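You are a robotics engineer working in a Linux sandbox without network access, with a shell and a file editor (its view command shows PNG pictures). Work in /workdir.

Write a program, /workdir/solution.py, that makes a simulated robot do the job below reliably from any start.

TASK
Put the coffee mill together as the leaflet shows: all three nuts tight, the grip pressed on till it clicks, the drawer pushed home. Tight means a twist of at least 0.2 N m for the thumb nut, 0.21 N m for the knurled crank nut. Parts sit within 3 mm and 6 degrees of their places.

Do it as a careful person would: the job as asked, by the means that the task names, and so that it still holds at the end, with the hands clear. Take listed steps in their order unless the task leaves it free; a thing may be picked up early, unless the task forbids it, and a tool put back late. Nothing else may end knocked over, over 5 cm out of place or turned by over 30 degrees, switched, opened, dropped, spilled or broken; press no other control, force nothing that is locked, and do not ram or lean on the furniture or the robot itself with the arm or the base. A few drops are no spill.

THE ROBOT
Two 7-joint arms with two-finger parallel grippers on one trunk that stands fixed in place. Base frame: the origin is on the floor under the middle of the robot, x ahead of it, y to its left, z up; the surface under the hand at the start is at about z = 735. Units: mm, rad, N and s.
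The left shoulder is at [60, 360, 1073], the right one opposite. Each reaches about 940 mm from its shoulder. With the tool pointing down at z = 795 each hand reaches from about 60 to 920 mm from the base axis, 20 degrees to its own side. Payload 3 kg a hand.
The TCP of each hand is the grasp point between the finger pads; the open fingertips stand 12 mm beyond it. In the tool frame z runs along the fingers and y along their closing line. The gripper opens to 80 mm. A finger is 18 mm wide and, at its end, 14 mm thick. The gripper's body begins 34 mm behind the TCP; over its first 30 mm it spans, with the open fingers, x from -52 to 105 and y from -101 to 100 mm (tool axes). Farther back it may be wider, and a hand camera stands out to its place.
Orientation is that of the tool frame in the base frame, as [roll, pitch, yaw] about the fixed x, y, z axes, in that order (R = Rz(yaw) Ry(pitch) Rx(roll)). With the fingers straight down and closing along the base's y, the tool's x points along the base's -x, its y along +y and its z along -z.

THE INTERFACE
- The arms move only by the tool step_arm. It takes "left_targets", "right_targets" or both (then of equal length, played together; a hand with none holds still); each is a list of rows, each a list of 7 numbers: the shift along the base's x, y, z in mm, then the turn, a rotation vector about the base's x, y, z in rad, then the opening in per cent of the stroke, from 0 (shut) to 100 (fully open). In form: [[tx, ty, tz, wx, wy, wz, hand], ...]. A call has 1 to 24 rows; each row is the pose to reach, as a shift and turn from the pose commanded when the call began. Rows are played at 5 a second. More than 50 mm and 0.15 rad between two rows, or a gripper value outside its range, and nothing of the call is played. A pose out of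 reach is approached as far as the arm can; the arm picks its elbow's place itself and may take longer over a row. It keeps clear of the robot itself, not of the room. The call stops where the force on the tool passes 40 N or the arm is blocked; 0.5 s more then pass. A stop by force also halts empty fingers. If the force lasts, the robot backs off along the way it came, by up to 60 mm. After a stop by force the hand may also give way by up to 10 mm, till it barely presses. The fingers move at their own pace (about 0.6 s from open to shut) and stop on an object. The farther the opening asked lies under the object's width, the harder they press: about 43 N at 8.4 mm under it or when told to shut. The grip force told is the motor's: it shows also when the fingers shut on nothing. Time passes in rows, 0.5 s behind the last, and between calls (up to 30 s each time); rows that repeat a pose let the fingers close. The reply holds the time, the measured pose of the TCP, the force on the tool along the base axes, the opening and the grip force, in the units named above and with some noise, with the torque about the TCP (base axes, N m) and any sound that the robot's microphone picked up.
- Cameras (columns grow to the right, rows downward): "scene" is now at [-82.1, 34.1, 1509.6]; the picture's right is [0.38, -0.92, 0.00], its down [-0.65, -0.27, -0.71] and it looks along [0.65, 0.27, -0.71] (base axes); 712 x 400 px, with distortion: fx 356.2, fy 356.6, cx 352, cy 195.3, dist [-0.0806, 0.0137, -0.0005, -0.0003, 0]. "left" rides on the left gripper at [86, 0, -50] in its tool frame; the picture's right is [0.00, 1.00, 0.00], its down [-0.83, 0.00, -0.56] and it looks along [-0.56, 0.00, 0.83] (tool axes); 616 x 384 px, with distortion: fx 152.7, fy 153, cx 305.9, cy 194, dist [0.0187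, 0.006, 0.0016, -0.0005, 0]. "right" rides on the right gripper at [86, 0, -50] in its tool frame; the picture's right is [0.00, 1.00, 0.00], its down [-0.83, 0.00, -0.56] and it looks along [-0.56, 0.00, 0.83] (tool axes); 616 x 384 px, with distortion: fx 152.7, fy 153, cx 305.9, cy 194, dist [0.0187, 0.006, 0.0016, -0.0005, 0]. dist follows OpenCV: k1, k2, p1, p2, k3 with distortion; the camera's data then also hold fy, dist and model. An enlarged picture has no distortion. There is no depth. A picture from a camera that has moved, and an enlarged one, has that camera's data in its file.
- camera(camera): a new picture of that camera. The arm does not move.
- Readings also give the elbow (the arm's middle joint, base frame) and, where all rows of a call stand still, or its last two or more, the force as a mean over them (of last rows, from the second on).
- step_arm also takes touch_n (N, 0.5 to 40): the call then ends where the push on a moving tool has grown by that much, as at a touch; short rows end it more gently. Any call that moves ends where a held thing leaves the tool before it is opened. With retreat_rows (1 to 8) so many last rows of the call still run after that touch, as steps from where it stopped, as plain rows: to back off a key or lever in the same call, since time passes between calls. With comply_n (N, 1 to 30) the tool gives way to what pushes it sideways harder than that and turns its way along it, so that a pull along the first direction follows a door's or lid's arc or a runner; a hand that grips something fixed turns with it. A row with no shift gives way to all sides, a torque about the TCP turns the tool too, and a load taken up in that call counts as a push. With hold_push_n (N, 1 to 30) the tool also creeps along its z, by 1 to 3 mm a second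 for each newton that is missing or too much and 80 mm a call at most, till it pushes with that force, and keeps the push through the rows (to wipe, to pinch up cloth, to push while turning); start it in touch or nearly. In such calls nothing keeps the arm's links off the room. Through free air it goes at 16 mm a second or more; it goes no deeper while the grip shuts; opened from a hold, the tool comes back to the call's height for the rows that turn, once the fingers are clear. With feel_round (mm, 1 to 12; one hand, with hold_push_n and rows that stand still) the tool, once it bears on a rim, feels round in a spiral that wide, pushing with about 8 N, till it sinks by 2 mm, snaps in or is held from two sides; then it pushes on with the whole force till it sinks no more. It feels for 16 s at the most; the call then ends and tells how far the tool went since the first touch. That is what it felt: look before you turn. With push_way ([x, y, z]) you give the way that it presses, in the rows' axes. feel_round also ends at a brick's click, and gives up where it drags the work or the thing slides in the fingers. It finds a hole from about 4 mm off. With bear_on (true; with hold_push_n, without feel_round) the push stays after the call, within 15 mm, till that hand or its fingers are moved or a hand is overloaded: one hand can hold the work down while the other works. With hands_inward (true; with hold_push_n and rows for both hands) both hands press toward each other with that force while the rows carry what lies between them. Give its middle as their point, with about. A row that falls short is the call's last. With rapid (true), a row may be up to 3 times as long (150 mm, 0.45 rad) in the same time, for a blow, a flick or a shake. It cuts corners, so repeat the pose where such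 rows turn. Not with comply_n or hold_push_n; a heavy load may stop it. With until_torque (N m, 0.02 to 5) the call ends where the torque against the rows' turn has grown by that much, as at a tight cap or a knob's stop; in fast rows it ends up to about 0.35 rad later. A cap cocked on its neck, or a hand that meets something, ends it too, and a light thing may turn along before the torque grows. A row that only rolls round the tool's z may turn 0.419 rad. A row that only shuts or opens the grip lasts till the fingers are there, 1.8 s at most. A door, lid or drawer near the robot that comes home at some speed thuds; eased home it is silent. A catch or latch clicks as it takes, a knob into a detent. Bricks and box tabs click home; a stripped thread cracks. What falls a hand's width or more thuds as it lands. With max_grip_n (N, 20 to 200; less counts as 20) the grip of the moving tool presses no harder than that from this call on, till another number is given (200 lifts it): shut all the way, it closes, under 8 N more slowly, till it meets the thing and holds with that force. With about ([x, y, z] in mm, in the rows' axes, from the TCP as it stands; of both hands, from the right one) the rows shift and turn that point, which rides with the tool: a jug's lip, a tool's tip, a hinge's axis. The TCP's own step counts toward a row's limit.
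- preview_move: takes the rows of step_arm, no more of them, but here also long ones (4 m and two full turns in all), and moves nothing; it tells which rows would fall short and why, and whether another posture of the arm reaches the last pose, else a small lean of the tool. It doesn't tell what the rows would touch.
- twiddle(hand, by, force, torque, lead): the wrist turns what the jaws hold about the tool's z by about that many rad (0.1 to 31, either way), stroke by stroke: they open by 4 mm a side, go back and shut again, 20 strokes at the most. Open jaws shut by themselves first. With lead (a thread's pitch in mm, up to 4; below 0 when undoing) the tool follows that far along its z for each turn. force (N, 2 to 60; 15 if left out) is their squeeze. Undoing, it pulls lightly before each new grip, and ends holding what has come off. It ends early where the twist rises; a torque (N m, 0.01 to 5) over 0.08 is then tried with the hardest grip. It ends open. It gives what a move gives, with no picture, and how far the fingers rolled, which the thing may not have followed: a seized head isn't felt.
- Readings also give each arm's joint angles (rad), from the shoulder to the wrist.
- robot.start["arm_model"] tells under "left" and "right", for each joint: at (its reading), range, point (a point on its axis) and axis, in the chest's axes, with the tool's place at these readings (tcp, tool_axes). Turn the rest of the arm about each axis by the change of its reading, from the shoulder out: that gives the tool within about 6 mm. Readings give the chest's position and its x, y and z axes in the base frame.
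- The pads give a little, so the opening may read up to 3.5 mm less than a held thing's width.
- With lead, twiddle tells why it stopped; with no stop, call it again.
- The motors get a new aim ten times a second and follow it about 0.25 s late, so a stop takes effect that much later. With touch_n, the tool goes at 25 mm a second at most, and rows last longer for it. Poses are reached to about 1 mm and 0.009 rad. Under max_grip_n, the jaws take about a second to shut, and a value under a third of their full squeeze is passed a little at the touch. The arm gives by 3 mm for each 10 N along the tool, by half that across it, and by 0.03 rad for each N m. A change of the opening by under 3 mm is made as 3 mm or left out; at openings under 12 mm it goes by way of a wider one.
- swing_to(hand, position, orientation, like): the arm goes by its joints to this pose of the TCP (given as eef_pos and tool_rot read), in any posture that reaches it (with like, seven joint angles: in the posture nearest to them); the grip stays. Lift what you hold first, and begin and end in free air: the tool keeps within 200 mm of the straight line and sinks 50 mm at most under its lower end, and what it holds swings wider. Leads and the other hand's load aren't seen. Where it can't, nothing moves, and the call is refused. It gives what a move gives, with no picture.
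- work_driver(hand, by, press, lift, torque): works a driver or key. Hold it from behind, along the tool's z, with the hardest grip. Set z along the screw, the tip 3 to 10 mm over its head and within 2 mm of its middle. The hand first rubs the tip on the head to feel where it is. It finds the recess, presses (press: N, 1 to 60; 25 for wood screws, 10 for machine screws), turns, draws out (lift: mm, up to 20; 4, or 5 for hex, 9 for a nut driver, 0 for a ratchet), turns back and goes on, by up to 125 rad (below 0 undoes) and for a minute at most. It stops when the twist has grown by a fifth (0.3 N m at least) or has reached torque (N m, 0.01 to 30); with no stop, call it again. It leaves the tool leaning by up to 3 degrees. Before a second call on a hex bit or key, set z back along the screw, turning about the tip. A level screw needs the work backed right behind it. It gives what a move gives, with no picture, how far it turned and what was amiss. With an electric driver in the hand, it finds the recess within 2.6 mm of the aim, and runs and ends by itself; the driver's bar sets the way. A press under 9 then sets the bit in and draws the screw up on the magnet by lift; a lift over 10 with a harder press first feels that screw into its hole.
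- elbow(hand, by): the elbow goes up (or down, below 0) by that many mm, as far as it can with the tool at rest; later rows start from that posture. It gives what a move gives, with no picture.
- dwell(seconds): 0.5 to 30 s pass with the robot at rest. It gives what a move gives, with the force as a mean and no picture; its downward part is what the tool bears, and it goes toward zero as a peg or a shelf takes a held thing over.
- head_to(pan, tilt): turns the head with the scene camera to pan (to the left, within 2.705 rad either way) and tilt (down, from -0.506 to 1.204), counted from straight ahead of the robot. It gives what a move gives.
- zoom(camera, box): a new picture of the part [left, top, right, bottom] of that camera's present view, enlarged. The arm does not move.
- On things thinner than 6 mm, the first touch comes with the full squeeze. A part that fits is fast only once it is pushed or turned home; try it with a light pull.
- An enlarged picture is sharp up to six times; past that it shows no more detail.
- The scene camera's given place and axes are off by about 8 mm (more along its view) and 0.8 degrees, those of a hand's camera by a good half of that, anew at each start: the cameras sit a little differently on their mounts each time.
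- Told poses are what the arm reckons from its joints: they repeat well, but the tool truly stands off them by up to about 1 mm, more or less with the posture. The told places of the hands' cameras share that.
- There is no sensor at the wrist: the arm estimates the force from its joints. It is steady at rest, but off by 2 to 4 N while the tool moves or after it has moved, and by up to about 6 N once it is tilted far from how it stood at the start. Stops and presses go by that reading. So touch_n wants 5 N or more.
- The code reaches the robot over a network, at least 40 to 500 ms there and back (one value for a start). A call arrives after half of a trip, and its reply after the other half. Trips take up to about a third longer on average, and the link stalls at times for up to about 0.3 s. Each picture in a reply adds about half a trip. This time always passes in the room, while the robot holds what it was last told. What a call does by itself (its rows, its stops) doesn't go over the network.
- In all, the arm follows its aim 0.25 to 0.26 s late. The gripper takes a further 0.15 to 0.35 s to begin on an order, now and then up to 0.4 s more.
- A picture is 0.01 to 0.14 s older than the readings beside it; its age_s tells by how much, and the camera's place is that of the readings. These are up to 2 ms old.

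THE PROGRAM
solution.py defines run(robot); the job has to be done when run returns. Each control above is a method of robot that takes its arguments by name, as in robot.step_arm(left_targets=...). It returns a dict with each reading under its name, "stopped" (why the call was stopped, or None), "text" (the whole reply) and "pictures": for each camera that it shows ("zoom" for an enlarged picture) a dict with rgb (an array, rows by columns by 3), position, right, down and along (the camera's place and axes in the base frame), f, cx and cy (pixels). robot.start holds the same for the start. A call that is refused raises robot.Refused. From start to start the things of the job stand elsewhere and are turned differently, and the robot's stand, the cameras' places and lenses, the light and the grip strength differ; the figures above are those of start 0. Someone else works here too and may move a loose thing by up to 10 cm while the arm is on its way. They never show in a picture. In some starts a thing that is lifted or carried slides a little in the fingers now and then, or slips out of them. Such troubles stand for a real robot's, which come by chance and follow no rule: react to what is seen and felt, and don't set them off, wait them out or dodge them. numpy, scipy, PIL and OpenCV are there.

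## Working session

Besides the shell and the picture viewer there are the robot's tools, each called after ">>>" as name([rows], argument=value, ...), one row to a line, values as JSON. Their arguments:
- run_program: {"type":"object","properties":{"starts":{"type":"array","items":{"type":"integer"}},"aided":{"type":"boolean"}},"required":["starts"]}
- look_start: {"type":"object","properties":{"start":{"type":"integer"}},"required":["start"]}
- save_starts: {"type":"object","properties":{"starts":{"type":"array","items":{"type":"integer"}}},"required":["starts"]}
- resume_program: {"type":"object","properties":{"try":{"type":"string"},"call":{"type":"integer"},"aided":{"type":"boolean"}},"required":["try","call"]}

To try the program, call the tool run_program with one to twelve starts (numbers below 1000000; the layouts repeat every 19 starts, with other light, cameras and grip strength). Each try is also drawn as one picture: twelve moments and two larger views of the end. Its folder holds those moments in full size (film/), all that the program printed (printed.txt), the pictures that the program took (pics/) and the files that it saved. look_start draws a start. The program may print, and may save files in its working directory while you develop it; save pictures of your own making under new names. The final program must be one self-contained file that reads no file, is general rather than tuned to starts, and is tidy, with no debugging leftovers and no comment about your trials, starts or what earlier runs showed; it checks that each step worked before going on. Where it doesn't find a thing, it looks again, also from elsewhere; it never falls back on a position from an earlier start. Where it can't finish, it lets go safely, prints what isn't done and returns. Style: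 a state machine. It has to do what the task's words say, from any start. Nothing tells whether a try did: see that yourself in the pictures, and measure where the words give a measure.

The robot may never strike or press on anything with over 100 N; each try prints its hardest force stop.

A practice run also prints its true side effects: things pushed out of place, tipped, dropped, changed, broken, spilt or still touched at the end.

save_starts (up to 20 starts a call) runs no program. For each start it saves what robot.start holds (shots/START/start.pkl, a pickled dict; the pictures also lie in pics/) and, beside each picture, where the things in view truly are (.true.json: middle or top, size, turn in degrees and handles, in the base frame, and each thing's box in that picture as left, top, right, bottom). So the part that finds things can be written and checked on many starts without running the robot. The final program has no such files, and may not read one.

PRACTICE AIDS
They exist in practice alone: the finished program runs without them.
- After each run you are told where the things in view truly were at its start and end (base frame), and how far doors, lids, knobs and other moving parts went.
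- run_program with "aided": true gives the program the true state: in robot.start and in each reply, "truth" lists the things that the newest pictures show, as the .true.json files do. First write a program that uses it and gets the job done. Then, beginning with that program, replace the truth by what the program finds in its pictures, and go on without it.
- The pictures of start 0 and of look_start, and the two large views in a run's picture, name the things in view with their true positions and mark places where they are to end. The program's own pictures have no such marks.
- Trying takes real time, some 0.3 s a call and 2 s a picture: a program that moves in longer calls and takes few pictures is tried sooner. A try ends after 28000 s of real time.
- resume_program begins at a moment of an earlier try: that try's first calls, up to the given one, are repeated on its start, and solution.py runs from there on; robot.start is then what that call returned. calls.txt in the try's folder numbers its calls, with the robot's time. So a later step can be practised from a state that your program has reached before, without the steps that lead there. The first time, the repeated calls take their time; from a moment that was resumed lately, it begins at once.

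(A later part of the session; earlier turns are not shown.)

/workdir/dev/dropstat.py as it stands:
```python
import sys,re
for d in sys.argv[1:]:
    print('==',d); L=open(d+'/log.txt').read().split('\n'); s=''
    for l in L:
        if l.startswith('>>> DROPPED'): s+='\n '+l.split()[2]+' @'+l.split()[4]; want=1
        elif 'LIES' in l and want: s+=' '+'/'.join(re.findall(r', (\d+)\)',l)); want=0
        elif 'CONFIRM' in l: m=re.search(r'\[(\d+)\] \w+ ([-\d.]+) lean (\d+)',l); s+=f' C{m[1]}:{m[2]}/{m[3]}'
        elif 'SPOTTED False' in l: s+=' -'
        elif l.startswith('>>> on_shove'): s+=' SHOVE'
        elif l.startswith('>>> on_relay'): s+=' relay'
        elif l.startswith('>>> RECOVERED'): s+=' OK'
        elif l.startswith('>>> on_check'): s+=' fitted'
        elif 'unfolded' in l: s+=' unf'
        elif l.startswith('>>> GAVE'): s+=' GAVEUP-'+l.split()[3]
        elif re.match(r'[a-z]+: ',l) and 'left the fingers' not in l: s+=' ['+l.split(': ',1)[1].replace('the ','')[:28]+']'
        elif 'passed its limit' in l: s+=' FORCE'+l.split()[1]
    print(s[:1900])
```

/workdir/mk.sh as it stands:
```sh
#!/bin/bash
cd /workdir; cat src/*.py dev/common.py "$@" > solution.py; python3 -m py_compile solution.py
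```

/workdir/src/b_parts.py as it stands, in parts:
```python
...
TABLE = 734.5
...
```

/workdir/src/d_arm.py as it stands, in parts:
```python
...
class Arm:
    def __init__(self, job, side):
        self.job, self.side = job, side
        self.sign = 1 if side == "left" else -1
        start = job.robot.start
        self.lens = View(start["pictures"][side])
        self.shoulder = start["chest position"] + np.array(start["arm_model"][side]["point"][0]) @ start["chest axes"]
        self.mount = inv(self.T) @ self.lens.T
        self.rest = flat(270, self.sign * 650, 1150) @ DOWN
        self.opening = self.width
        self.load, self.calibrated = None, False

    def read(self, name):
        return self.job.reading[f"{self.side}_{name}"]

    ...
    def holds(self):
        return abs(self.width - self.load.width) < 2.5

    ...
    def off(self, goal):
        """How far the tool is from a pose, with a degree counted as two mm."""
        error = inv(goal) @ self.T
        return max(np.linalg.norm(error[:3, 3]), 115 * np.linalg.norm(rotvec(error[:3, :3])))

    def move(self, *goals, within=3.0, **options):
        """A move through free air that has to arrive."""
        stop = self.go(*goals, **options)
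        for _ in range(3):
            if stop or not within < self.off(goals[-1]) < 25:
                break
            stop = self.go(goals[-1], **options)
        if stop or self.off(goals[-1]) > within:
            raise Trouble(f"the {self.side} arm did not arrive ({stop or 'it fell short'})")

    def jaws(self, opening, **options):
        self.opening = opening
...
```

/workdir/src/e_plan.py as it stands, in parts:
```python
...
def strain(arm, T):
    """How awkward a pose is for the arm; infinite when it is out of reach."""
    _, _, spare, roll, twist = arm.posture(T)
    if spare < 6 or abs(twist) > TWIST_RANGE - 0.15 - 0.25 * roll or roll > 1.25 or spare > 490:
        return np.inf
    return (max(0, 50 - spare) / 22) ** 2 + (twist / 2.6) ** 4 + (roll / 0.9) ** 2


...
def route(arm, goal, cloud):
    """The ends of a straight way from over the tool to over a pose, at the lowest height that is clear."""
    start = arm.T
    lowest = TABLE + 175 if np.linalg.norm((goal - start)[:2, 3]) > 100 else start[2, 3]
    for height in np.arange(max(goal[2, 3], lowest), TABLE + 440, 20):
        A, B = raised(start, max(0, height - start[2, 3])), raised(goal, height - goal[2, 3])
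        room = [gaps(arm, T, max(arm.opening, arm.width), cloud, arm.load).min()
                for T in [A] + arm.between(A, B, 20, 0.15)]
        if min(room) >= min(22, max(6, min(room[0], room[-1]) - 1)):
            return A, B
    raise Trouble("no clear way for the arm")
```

```bash
cd /workdir && cat src/c_zfind.py; cat src/b_parts.py
```

```text
# ---------------------------------------------------------------- finding things on the table

# The heights of each thing's level edges, and the angle after which it looks the same again.
LEVELS = dict(leaflet=(0, 88), case=(DECK,), drawer=(37.5,), hopper=(45,), bridge=(10,), stand=(BLOCK,),
              crank=(10,), ring=(27,), thumb=(BLOCK,), grip=(24.6,), knurled=(16,))
PERIODS = dict(leaflet=2 * PI, case=PI, drawer=2 * PI, bridge=PI, stand=PI / 2, crank=2 * PI, ring=PI, spindle=PI / 2)
# Bounds on how much lighter, redder and yellower than the table round it a small part looks (logarithms).
TINTS = dict(thumb=((-1.4, -0.15, 0.02), (0.3, 0.24, 3)), knurled=((-5, -1, -1), (-0.4, 0.1, 0.18)),
             grip=((-1.3, 0.08, 0.18), (-0.1, 0.6, 0.8)), ring=((-5, -1, -1), (-0.2, 0.2, 0.25)))
# The tilt at which a round part lies on its side.
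LYING = dict(ring=PI / 2, spindle=1.65, hopper=1.19, thumb=PI / 2, knurled=PI / 2, grip=PI / 2)
ON_TABLE = (5, 5, 0.5, 0.003, 0.003, 0.1)
TIPPED = (5, 5, 0.7, 0.04, 0.04, 0.1)
LEANING = (5, 5, 1.5, 0.15, 0.15, 0.15)
XY = np.eye(3)[:2]


def kind_of(name):
    return name.rstrip("12")


def tipped(T):
    return tilt_of(T) > 0.3


def grounded(shape, T, level=0.0):
    return raised(T, level - apply(T, shape.skin)[:, 2].min())


def middle_of(shape, T):
    return apply(T, shape.ends.mean(0))


def spins(kind, T):
    """The turns to try for a part whose round body does not show its heading."""
    return [about(T, (0, 0, a)) for a in np.arange(0, PERIODS[kind] if kind in ("ring", "spindle") else 0.01, 0.1)]


def settle(shape, T, views, reaches=(8, 5, 4, 3, 2.5)):
    """Refines the pose of a thing that rests on something level."""
    return refine(shape, T, views, TIPPED if tipped(T) else ON_TABLE, pose(middle_of(shape, T)), reaches)


class Chart:
    """Pictures laid together on level planes over a rectangle of the table; `stations` groups them by viewpoint."""

    CELL = 2.0

    def __init__(self, stations, low, high):
        self.stations, self.views, self.fields = stations, sum(stations, []), {}
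        self.cells = np.dstack(np.meshgrid(*[np.arange(a, b, self.CELL) for a, b in zip(low, high)], [TABLE]))
        self.allowed = np.ones(self.cells.shape[:2], bool)

    def table_top(self):
        """The corners of the table's top, as far as it is seen: it lies between the sharpest steps in lightness."""
        light = np.max([sample(view.image, view.project(self.cells)).sum(2) for view in self.views], 0)
        dim, ends = 0.4 * np.median(light), []
        light[light == 0] = dim
        for strip, places in ((light.T, self.cells[0, :, 0]), (light[:, :light.shape[1] // 2], self.cells[:, 0, 1])):
            profile = np.pad(np.percentile(strip, 70, 1), 3, constant_values=dim)
            steps, half = profile[6:] - profile[:-6], len(places) // 2
            ends.append((places[steps[:half].argmax()] + 10, places[half + steps[half:].argmin()] - 10))
        return np.array(list(product(*ends)))[[0, 1, 3, 2]]

    def explain(self, shape, T):
        """Takes a known thing out of the pictures, and its place out of the search."""
        self.fields = {}
        self.allowed &= inside_by(cv2.convexHull(apply(T, shape.skin)[:, :2].astype(np.float32))[:, 0], self.cells) < -5
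        for view in self.views:
            view.blinds.append((shape, T))

    def field(self, level):
        if level not in self.fields:
            size = 2 * np.array(self.cells.shape[1::-1])
            total, count = np.zeros((*size[::-1], 2), np.float32), np.full((*size[::-1], 1), 1e-3, np.float32)
            corner = self.cells[0, 0] + (-self.CELL / 4, -self.CELL / 4, level)
            plane = np.array([(self.CELL / 2, 0, 0, 0), (0, self.CELL / 2, 0, 0), (*corner, 1)]).T
            for view in self.views:
                image = cv2.warpPerspective(np.dstack([view.rgb, view.unhidden()]), view.matrix @ plane, size,
                                            flags=cv2.INTER_LINEAR | cv2.WARP_INVERSE_MAP)
                seen = cv2.erode(image[..., 3], np.ones((9, 9)))
                x, y, w, h = cv2.boundingRect(seen)
                part = np.s_[y:y + h, x:x + w]
                if w:
                    total[part] += edge_field(image[part][..., :3], 1.4) * seen[part][..., None]
                    count[part] += seen[part][..., None]
            self.fields[level] = cv2.resize(cv2.GaussianBlur(total / count, (0, 0), 1.2), size // 2, interpolation=cv2.INTER_AREA)
        return self.fields[level]

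    def match(self, edges, level):
        """For each cell, how well the edges at one level of a part that stands there agree with the pictures."""
        edges = edges[abs(edges[:, 2] - level) < 2.3]
        spots = np.round(edges[:, :2] / self.CELL).astype(int)
        half = abs(spots).max(0)
        stencil = np.zeros((*(2 * half[::-1] + 1), 2), np.float32)
        np.add.at(stencil, tuple((spots + half).T[::-1]), -doubled(edges[:, 3:5]) / len(edges))
        return sum(cv2.filter2D(self.field(level)[..., k], -1, stencil[..., k], borderType=cv2.BORDER_CONSTANT) for k in (0, 1))

    def peaks(self, score, apart, count):
        score, found = np.where(self.allowed, score, 0), []
        while len(found) < count and score.max() > 0:
            found.append(np.unravel_index(score.argmax(), score.shape))
            score[np.linalg.norm(self.cells - self.cells[found[-1]], axis=2) < apart] = 0
        return found

    def clutter(self, count):
        """The places with the most edges that no known thing explains."""
        density = cv2.GaussianBlur(np.linalg.norm(self.field(8), axis=2) * self.allowed, (0, 0), 5)
        return [self.cells[at] for at in self.peaks(density - 0.07, 35, count)]

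    def guesses(self, kind, count):
        """The likeliest poses of an upright thing."""
        shape = SHAPES[kind]
        edges = shape.outline(np.array([0, 0, 1e4]), 1.0)
        edges = edges[abs(edges[:, 5]) < 0.1]
        yaws = np.arange(0, 1e-3 if kind == "ring" else PERIODS.get(kind, 1e-3), 3.6 / abs(shape.ends[:, :2]).max())
        best, turn = np.zeros((2, *self.allowed.shape))
        for yaw in yaws[np.sin(yaws) < -0.6] if kind == "leaflet" else yaws:
            score = np.prod([self.match(carry(flat(yaw=yaw), edges), level).clip(0) for level in LEVELS[kind]], 0)
            turn, best = np.where(score > best, yaw, turn), np.maximum(best, score)
        return [flat(*self.cells[at], turn[at]) for at in self.peaks(best, min(6 + 0.6 * shape.ends[1, 0], 30), count)]

    def fit(self, kind, T):
        """The likeness and the pose of an upright thing near a guess, from the station that shows it best."""
        shape, fits = SHAPES[kind], [(0.0, T)]
        turns = spins(kind, T)
        if kind == "leaflet":
            T = search(shape, T, self.views, T[:3, :2].T * [[1], [0.1]], 110, 3)[0]
        for station in self.stations:
            views = [view for view in station if view.inside(view.project(apply(T, shape.skin))).mean() > 0.1]
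            if views:
                found = settle(shape, search(shape, T, views, XY, 8, 1, turns)[0], views, (4, 3, 2.5))[0]
                fits.append((likeness(shape, found, views) * tinted(kind, found, views), found))
        return max(fits, key=lambda fit: fit[0])

    def find(self, names, count, spots=()):
        """The names and poses of upright things, also tried at these spots; the best fits take their places first."""
        names, found = list(names), []
        fits = [(*self.fit(kind, T), kind) for kind in dict.fromkeys(map(kind_of, names))
                for T in self.guesses(kind, count) + [flat(*spot) for spot in spots]]
        for score, T, kind in sorted(fits, key=lambda fit: -fit[0]):
            name = next((name for name in names if kind_of(name) == kind), None)
            free = self.allowed.flat[np.linalg.norm(self.cells - middle_of(SHAPES[kind], T), axis=2).argmin()]
            if name and free and score > (0.33 if kind == "leaflet" else 0.5):
                note(f"find {kind} {score:.2f} True", T)
                names.remove(name)
                found.append((name, T))
                self.explain(SHAPES[kind], T)
        return found


def likeness(shape, T, views):
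    """The mean agreement of a thing's outline with the pictures' edges; a mere glimpse counts for less."""
    total, count = 0, len(shape.outline(apply(inv(T), views[0].T[:3, 3]), 2.0))
    seen = 0
    for view in views:
        E = view.outline(shape, T, 2.0)
        if len(E):
            total, seen = total + agreement(view, carry(T, E), np.zeros((1, 3)), 1)[0], seen + len(E)
    return total / max(seen, 0.7 * count)


def resting_poses(kind, leaning=False):
    """The ways in which a part may rest by itself, or lean on something, with its middle over the origin."""
    shape = SHAPES[kind]
    if leaning and kind in LYING:
        tilts = (0.25, 0.45, 0.7, 1.0, 1.3, 1.5, 1.8) if kind == "spindle" else (0.4, 0.8, 1.2, 1.9, 2.3, 2.7)
        turns = [rot((0, tilt, 0)) for tilt in tilts]
    elif leaning:
        turns = [rot(side * axis) for side in (-1, 1) for axis in np.diag((0.4, 0.22, 0))[:2]]
    elif kind in LYING:
        rolls = PI / 2 + np.linspace(-0.7, 0.7, 5) if kind == "ring" else [0]
        turns = [rot((0, LYING[kind], 0)) @ rot((0, 0, roll)) for roll in rolls] + [np.eye(3), rot((PI, 0, 0))] * (kind != "spindle")
    else:
        turns = [np.eye(3)]
    poses = [grounded(shape, pose(turn=turn) @ pose(-shape.ends.mean(0))) for turn in turns]
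    return poses + [flat(z=BLOCK)] * (kind == "spindle" and not leaning)


def recognise(kind, spot, views, span, grain, leaning=False):
    """The likeness and the pose of a part near a spot, for each way it may rest or lean there; the best come first."""
    shape, fits = SHAPES[kind], []
    views = [view for view in views if view.inside(view.project(spot), -20)]
    for rest in resting_poses(kind, leaning) if views else ():
        period = 2 * PI if abs(rest[2, 2]) < 0.999 else PERIODS.get(kind, 1e-3)
        step = min(1.5 * grain / abs(apply(rest, shape.skin)[:, :2]).max(), 0.25)
        turns = [about(flat(*spot), (0, 0, yaw)) for yaw in np.arange(0, period, step)]
        for start in search(shape, flat(*spot) @ rest, views, XY, span, grain, turns)[:2]:
            T = refine(shape, start, views, LEANING, pose(middle_of(shape, start)))[0] if leaning else settle(shape, start, views)[0]
            fits.append((likeness(shape, T, views) * tinted(kind, T, views), T))
            note(f"recognise {kind} {fits[-1][0]:.2f} {likeness(shape, T, views):.2f} {tint(kind, T, views)} lean {np.degrees(tilt_of(T)):.0f}", T)
    return sorted(fits, key=lambda fit: -fit[0])


def confirm(kind, guesses, first, second):
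    """The likeness and the pose of the guess from one view that a view from another side bears out best."""
    shape, views, fits = SHAPES[kind], [first, second], []
    for T in guesses:
        ray = unit(first.T[:3, 3] - middle_of(shape, T))
        start = search(shape, pose(7 * ray) @ T, [second], (ray, 0 * ray), 12, 1)[0]
        free = refine(shape, start, views, (3, 3, 3, 0.15, 0.15, 0.15), pose(middle_of(shape, start)))[0]
        upright = flat(*T[:2, 3], TABLE + BLOCK * (kind == "spindle"), yaw_of(T))
        for found, doubt in [(free, 0.05)] + [(settle(shape, upright, views)[0], 0)] * (not tipped(T)):
            fits.append((min(likeness(shape, found, [view]) for view in views) - doubt, found))
            note(f"confirm {kind} {fits[-1][0]:.2f} {doubt} lean {np.degrees(tilt_of(found)):.0f}", found)
    return max(fits, key=lambda fit: fit[0])


def facing(case, stations):
    """The case's pose, turned round if its label and the drawer's opening prove to lie on its other side."""
    lines = [((x, -WALL, 15), (x, -WALL, 47)) for x in (-29.6, 29.6)] + [((x, -WALL, FLOOR), (x, -30, FLOOR)) for x in (-29.6, 29.6)]
    lines += [((-30, -57.8, z), (30, -57.8, z)) for z in (60, 73)] + [((x, -57.8, 60), (x, -57.8, 73)) for x in (-30, 30)]
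    shape, marks, vote = SHAPES["case"], np.vstack([segment(*line, 1.5) for line in lines]), 0
    for views in stations:
        square = unit(apply(inv(case), views[0].T[:3, 3]) - (0, 0, 45))[1]
        T, share = settle(shape, search(shape, case @ flat(yaw=PI * (square > 0)), views, XY, 8, 1)[0], views)
        E = carry(T, marks[~shape.hides(marks[:, :3] - (0, 0.3, 0), apply(inv(T), views[0].T[:3, 3]))])
        for view in views if share > 0.5 and abs(square) > 0.35 else ():
            seen = E[view.inside(view.project(E[:, :3]))]
            if len(seen):
                vote -= square * (agreement(view, seen, np.zeros((1, 3)), 1)[0] - 0.22 * len(seen))
    if abs(vote) < 6:
        raise Trouble("the case's front cannot be told from its back")
    return case if vote > 0 else case @ flat(yaw=PI)


def colour(P, views):
    """The median colour of the pictures at these points, as logarithms of lightness, redness and yellowness."""
    pixels = np.vstack([np.ones((1, 3))] + [sample(view.image, view.project(P)[None])[0][view.inside(view.project(P))] for view in views])
    red, green, blue = np.log(pixels + 5).T
    return np.median([(red + green + blue) / 3, red - green, green - blue], 1)


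def tint(kind, T, views):
    shape = SHAPES[kind]
    middle = middle_of(shape, T)
    ring = [(*middle[:2] + 42 * rot((0, 0, a))[0, :2], apply(T, shape.skin)[:, 2].min()) for a in np.arange(0, 2 * PI, 0.1)]
    return colour(middle + 0.8 * (apply(T, shape.skin) - middle), views) - colour(np.array(ring), views)


def tinted(kind, T, views):
    """Whether what lies at a pose has the colour of that part."""
    if kind not in TINTS:
        return True
    low, high = TINTS[kind]
    found = tint(kind, T, views)
    return bool((found > low).all() and (found < high).all())


def inside_by(corners, P):
    """How far points lie inside a convex polygon."""
    along = unit(np.roll(corners, -1, 0) - corners)
    inward = np.c_[-along[:, 1], along[:, 0]]
    inward *= np.sign(((corners.mean(0) - corners) * inward).sum(1))[:, None]
    return (P[..., :2] @ inward.T - (corners * inward).sum(1)).min(-1)


# ---------------------------------------------------------------- the mill's parts (mm, origin in the foot)

TABLE = 734.5
FLOOR, WALL, DECK, SHOULDER, POST_X, CRANK_ARM, BLOCK = 12.7, 53.7, 80.5, 126.7, 60.0, 81.7, 14.0


class Card(Solid):
    """The leaflet: a tent card that is known by its rim and the lines of its printed grid."""

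    SLOPE = np.array([0, 0.438, 0.899])

    def __init__(self):
        super().__init__(*[Box(212, (14 * k, 195 - 4.5 * k), (29 * k, 29 * k + 29)) for k in range(10)])

    def outline(self, eye, gap):
        lines = [((-201, v), (201, v)) for v in (10, 98, 184, 271)] + [((-210, 0), (210, 0))]
        lines += [((u, 10), (u, 271)) for u in (-210, -201, -100.5, 0, 100.5, 201, 210)]
        return np.vstack([segment(*[(u, 0, 0) + v * self.SLOPE for u, v in line], 2 * gap) for line in lines])


SHAPES = dict(
    case=Solid(
        Solid(Box(78.8, 64.8, (0, FLOOR)), Box(65.9, WALL, (FLOOR, 52.4)), Box(73.9, 57.8, (52.4, DECK)),
              *[Placed(Turned([(6.4, DECK), (6.4, SHOULDER), (3, SHOULDER), (3, 146.3), (2, 147.3)]), flat(x))
                for x in (-POST_X, POST_X)],
              holes=[Box(29.6, (-WALL, 41), (FLOOR, 52.4)), Box(28.5, 4.6, (66, DECK)),
                     Turned([(16.5, 52.4), (16.5, 66), (21.6, 66), (21.6, DECK)])]),
        Solid(Box(20, 8.4, (54, 62.3)), holes=[rod(4.6, 54, 62.3)])),
    ring=Solid(rod(21, 0, 27), Box(27.6, 3.6, (0, 13)), holes=[Turned([(14.5, 0), (17.2, 27)])]),
    spindle=Solid(Turned([(4, -8), (4, 0), (13.3, 0), (7.1, 27), (6, 27), (6, 93.6)]),
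                  Box(3.4, 3.4, (93.6, 105)), Turned([(3, 105), (3, 117.2), (2, 118.2)])),
    leaflet=Card(),
    block=Solid(Box(35, 35, (0, BLOCK))),
    hopper=Solid(Turned([(29.4, 0), (29.4, 2), (24.8, 2), (24.8, 14.7), (37.2, 24), (42.85, 33), (44.85, 45)], smooth=(4, 5)),
                 holes=[Turned([(21.8, 0), (21.8, 15.4), (33.7, 24), (40.1, 33), (42.9, 45)], smooth=(2, 3))]),
    bridge=Solid(Box(71, 10.8, (0, 10)), rod(9.8, 10, 10.4),
                 holes=[rod(6.5, 0, 10.4), *[Placed(rod(4.1, 0, 10), flat(x)) for x in (-POST_X, POST_X)]]),
    thumb=Solid(Turned([(7.5, 0), (7.5, 5.1), (13.3, 5.1), (13.3, 14), (12.3, 15)]), holes=[rod(3.3, 0, 15)]),
    crank=Solid(Box(10.9, 10.9, (0, 11.9)), Box((10.9, 90.2), 6.55, (0, 8.8)),
                Placed(Turned([(4, 8.8), (4, 25.8), (2.8, 27)]), flat(CRANK_ARM)), holes=[Box(4.2, 4.2, (0, 11.9))]),
    knurled=Solid(Turned([(8.7, 0), (8.7, 5.2), (14.6, 5.2), (14.6, 15.6), (13.6, 16.7), (7, 19.8), (1, 20)], smooth=(3, 4, 5, 6))),
    grip=Solid(Turned([(10.5, 0), (10.5, 7.9), (15.3, 17), (15.55, 24.6), (14.5, 29.6), (10.6, 32.5), (4, 34.2)],
                      smooth=(1, 2, 3, 4, 5, 6))),
    drawer=Solid(Box(28.3, (0, 91.4), (0, 37.5)), Box(32.7, (-8.4, 0), (0.5, 38.6)),
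                 Placed(Turned([(5, 8.4), (5, 15.6), (9.5, 19.5), (9.5, 26.4), (8, 28.6)]),
                        pose((0, 0, 20.6), rot((PI / 2, 0, 0)))),
                 holes=[Box(25.4, (3.1, 88), (2.6, 37.5))]))


def hand_shape(opening):
    """The gripper in its tool frame."""
    half = opening / 2
    fingers = [Box(width, sorted((side * (half + near), side * (half + far))), z)
               for side in (-1, 1)
               for width, near, far, z in ((9, 0, 14.5, (-5.5, 12)), (10, 7, 20, (-14, -5.5)),
                                           (10.5, 12, 26.5, (-24, -14)), (10.5, 8, 26.5, (-34, -24)))]
    return Solid(*fingers, Box(21, 102, (-60, -34)), Box(31, 104, (-105, -60)), Box((-52, -21), 16, (-80, -37)),
                 Box((68, 106), 15, (-78, -37)), Box((21, 70), 9, (-105, -62)), Box(46, 104, (-160, -98)))


SHAPES["helper"] = hand_shape(0)
SHAPES["stand"] = Solid(SHAPES["block"], Placed(SHAPES["spindle"], flat(z=BLOCK)))


def pad_edges(opening):
    """The crisp edges of both finger pads that the hand's camera sees."""
    x, top, mid, groove, deep = 8.8, -5.4, 3.38, 2.19, 1.57
    rim = [(x, 7, top), (x, 0, top), (groove, 0, top), (0, deep, top), (-groove, 0, top), (-x, 0, top), (-x, 7, top)]
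    lines = list(zip(rim, rim[1:])) + [
        ((x, deep, mid), (x, 0, mid + groove)), ((x, deep, mid), (x, 0, mid - groove)),
        ((6.89, 0.5, 11.3), (6.89, 8, 11.3)), ((-x, 0, top), (-x, 0, mid - groove)),
        ((x, 9.51, top + 1), (x, 9.51, 9)), ((x, 14.23, top + 1), (x, 14.23, 9))]
    found = []
    for side in (-1, 1):
        for line in lines:
            a, b = (np.array(line) + (0, opening / 2, 0)) * (1, side, 1)
            found.append(segment(a + 0.3 * unit(b - a), b - 0.3 * unit(b - a), 0.5))
    return np.vstack(found)
```

```bash
cd /workdir && python3 - <<'E'
import re
s=open('src/e_plan.py').read()
s=s.replace("""    lowest = TABLE + 175 if np.linalg.norm((goal - start)[:2, 3]) > 100 else start[2, 3]
""","""    lowest = min(TABLE + 175, np.inf if np.linalg.norm((goal - start)[:2, 3]) > 100 else start[2, 3])
""")
s=s.replace("""    return (max(0, 50 - spare) / 22) ** 2 + (twist / 2.6) ** 4 + (roll / 0.9) ** 2
""","""    missed = sum(np.linalg.norm((T - other)[:2, 3]) < 30 and abs(T - other)[:3, :3].max() < 0.3 for other in arm.missed)
    return (max(0, 50 - spare) / 22) ** 2 + (twist / 2.6) ** 4 + (roll / 0.9) ** 2 + 8 * missed
""")
open('src/e_plan.py','w').write(s)
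s=open('src/d_arm.py').read()
s=s.replace("""        self.load, self.calibrated = None, False
""","""        self.load, self.calibrated = None, False
        self.missed = []    # poses that it set out for and did not reach
""")
s=s.replace("""        if stop or self.off(goals[-1]) > within:
            raise""","""        if stop or self.off(goals[-1]) > within:
            if not self.load or self.holds():
                self.missed.append(goals[-1])
            raise""")
open('src/d_arm.py','w').write(s)
E
python3 dev/dropstat.py runs/040_start{8,9,10,12,14,15} | cut -c1-330
```

```text
== runs/040_start8

 ring @0.09 0 C53:0.70/0 fitted
 spindle @0.02 95 - C119:0.49/94 SHOVE C134:0.51/94 fitted
 hopper @0.11 26 C184:0.08/72 - [left arm did not arrive (it ] C216:0.08/68 - C234:0.01/70 C239:0.05/70 - [left arm did not arrive (it ] C268:0.10/68 - - [left arm did not arrive (it ] [left arm did not arrive (it ] [left arm did not arrive (it ] GAVEUP-hopper
 bridge @0.29 0 C335:0.89/0 OK
 thumb1 @0.05 0/0 C378:0.67/0 OK
 thumb2 @0.00 0/0 C422:0.60/0 OK relay
 crank @0.61 90 - - - - - - - - - - [crank is not to be found] GAVEUP-crank
 knurled @0.15 0 - unf C646:0.49/0 OK
 grip @0.26 76 - - C716:0.57/76 relay C746:0.51/75 relay C777:0.71/0 OK
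 drawer @0.13 0 C820:0.66/0 OK
== runs/040_start9

 ring @0.07 0 C54:0.63/0 fitted
 spindle @0.01 95 C115:0.46/95 SHOVE C131:0.46/94 SHOVE C146:0.44/94 [spindle is not where it was] C161:0.47/94 relay C190:0.34/94 - C207:0.41/95 fitted
 hopper @0.08 180 C259:0.71/180 relay C287:0.74/65 [hopper is not free to be tak] C305:0.58/65 fitted
 bridge @0.32 0 C355:0.82/0 OK
 thumb1 @0.46 0/0 C399:0.51/0 SHOVE C414:0.48/0 SHOVE [thumb is out of reach] C426:0.51/0 SHOVE [thumb is out of reach] C436:0.50/0 SHOVE [thumb is out of reach] C446:0.49/0 SHOVE [thumb is out of reach] GAVEUP-thumb1 relay [left arm did not arrive (sto] C487:0.46/1 SHOVE [thumb is out of reach] C497:0.52/0
 thumb2 @0.37 180/0 C523:0.50/0 SHOVE C540:0.47/0 OK
 crank @0.15 0 C584:0.54/0 OK
 knurled @0.35 180 - - - - - C703:0.52/0 unf OK [grip is not where it was] [left arm did not arrive (it ] [left arm did not arrive (it ] [left arm did not arrive (it ] [left arm did not arrive (it ] [left arm did not arrive (it ] GAVEUP-grip relay unf [drawer is not where it was] C832:0.60/10
 drawer @0.34 0 C859:0.56/0 relay unf OK
== runs/040_start10

 ring @0.02 17 C55:0.58/17 SHOVE [ring is out of reach] C66:0.48/17 SHOVE [ring is out of reach] C77:0.40/17 - C95:0.38/17 C103:0.58/17 relay [left arm did not arrive (it ] relay [left arm did not arrive (it ] relay [left arm did not arrive (it ] relay [left arm did not arrive (it ] relay [left arm did not arrive (it ] relay [le
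 spindle @0.11 95 C223:0.42/94 SHOVE C238:0.40/94 - C255:0.47/95 SHOVE C271:0.50/96 relay C302:0.30/95 C309:0.32/101 - C323:0.44/94 fitted
 hopper @0.37 0 C376:0.84/0 fitted
 bridge @0.16 0 C426:0.73/0 OK
 thumb1 @0.21 0/0 C473:0.59/0 SHOVE C492:0.69/0 unf OK [thumb is not where it was] C529:0.59/0 relay [left arm did not arrive (sto] C553:0.70/0
 thumb2 @0.12 0/180 C579:0.57/0 [left arm did not arrive (sto] C602:0.55/1 SHOVE C619:0.48/0 SHOVE [thumb is out of reach] GAVEUP-thumb2
 crank @0.42 0 C649:0.43/0 OK
 knurled @0.06 0 C692:0.62/1 OK
 grip @0.05 0 C736:0.67/0 OK
 drawer @0.17 0 C782:0.67/0 relay OK
== runs/040_start12
 [left arm did not arrive (sto] C54:0.73/0 fitted
 spindle @0.02 95 C102:0.53/95 fitted
 hopper @0.25 66 C151:0.47/73 SHOVE [hopper is out of reach] C165:0.10/131 C170:0.05/66 - C183:0.08/132 C188:-0.01/130 - C198:0.14/64 - C213:0.08/134 - - C244:-0.06/91 C249:0.03/70 - C260:0.01/71 - - - C304:0.79/65 fitted
 bridge @0.22 0 C351:0.86/0 OK
 thumb1 @0.57 0/0 C396:0.60/0 OK
 thumb2 @0.62 0/0 C440:0.65/0 [left arm did not arrive (sto] C463:0.65/0 OK
 crank @0.00 0 C510:0.58/0 OK
 knurled @0.01 0 C556:0.51/0 relay OK
 grip @0.12 0 C620:0.71/0 OK
 drawer @0.01 0 C663:0.71/0 OK
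== runs/040_start14

 ring @0.30 0 C54:0.68/0 fitted
 spindle @0.03 95 C122:0.58/95 fitted [hopper is not where it was] C163:0.87/0
 hopper @0.00 66 C188:0.08/68 C194:0.11/67 - C207:0.61/65 [hopper is not free to be tak] C225:0.74/65 [hopper is not free to be tak] C245:0.75/65 [hopper is not free to be tak] C264:0.75/65 [hopper is not free to be tak] GAVEUP-hopper
 bridge @0.57 180 C301:0.83/0 OK relay
 thumb1 @0.07 0/0 C365:0.69/0 unf OK
 thumb2 @0.02 0/0 C412:0.66/0 relay OK relay
 crank @0.00 0 C493:0.62/0 OK
 knurled @0.04 0 C536:0.55/0 OK
 grip @0.04 75 - - - - - - - - - - [grip is not to be found] GAVEUP-grip relay
 drawer @0.26 24 C760:0.55/23 SHOVE C778:0.68/0 SHOVE [drawer is out of reach] C789:0.42/19 SHOVE [drawer is out of reach] C800:0.55/25 SHOVE [drawer is out of reach] C810:0.56/25 SHOVE [drawer is out of reach] C820:0.57/25 SHOVE [drawer is out of reach] GAVEUP-drawer
== runs/040_start15
 relay [left arm did not arrive (sto] C52:0.69/0
 ring @0.40 0 C78:0.70/0 fitted
 spindle @0.04 95 C125:0.44/94 SHOVE [spindle is out of reach] C135:0.35/94 C140:0.55/94 SHOVE [spindle is out of reach] C150:0.36/95 - C167:0.35/94 C172:0.27/101 C177:0.12/56 - - - - C228:0.08/97 - C244:0.08/58 - C266:0.08/38 - C280:0.10/102 - - [spindle is not to be found] GAVEUP-spindle [left arm did not arrive (sto] C319:0.8
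 bridge @0.04 108 unf C433:0.00/0 C438:0.25/0 - C450:0.07/32 C456:-0.05/22 - C473:0.31/0 - unf C489:0.00/0 - - - - - - C562:0.44/6 SHOVE [bridge is out of reach] C579:0.00/0 - - - C612:0.15/48 C617:0.26/0 - C627:0.45/0 SHOVE [bridge is out of reach] GAVEUP-bridge
 thumb1 @0.24 0/0 C656:0.59/0 relay OK
 thumb2 @0.08 0/0 unf C718:0.67/0 [left arm did not arrive (sto] [left arm did not arrive (sto] [thumb is not free to be take] C750:0.65/0 [thumb is not free to be take] C770:0.58/0 [thumb is not free to be take] C791:0.64/0 [thumb is not free to be take] C812:0.62/0 [thumb is not free to be take] GAVEUP-thumb2
 crank @0.48 90 - - - - - - - - C948:0.24/14 - - [crank is not to be found] GAVEUP-crank relay [right arm did not arrive (st] [right arm did not arrive (it] C998:0.65/178 relay C1025:0.55/0
 knurled @0.09 180 C1053:0.44/0 OK
 grip @0.32 180 C1095:0.60/180 relay C1125:0.71/75 relay [right arm did not arrive (it] unf C1163:0.68/0 OK
 drawer @0.45 90 unf - - - - - - - - - - [drawer is not to be found] GAVEUP-drawer
```

```bash
cd /workdir && cp -r src src_old5 && ./mk.sh dev/trace.py
df -h /workdir | tail -1; du -sh runs
```

```text
/dev/vda        252G   11G   71G  14% /
9.2G	runs
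```

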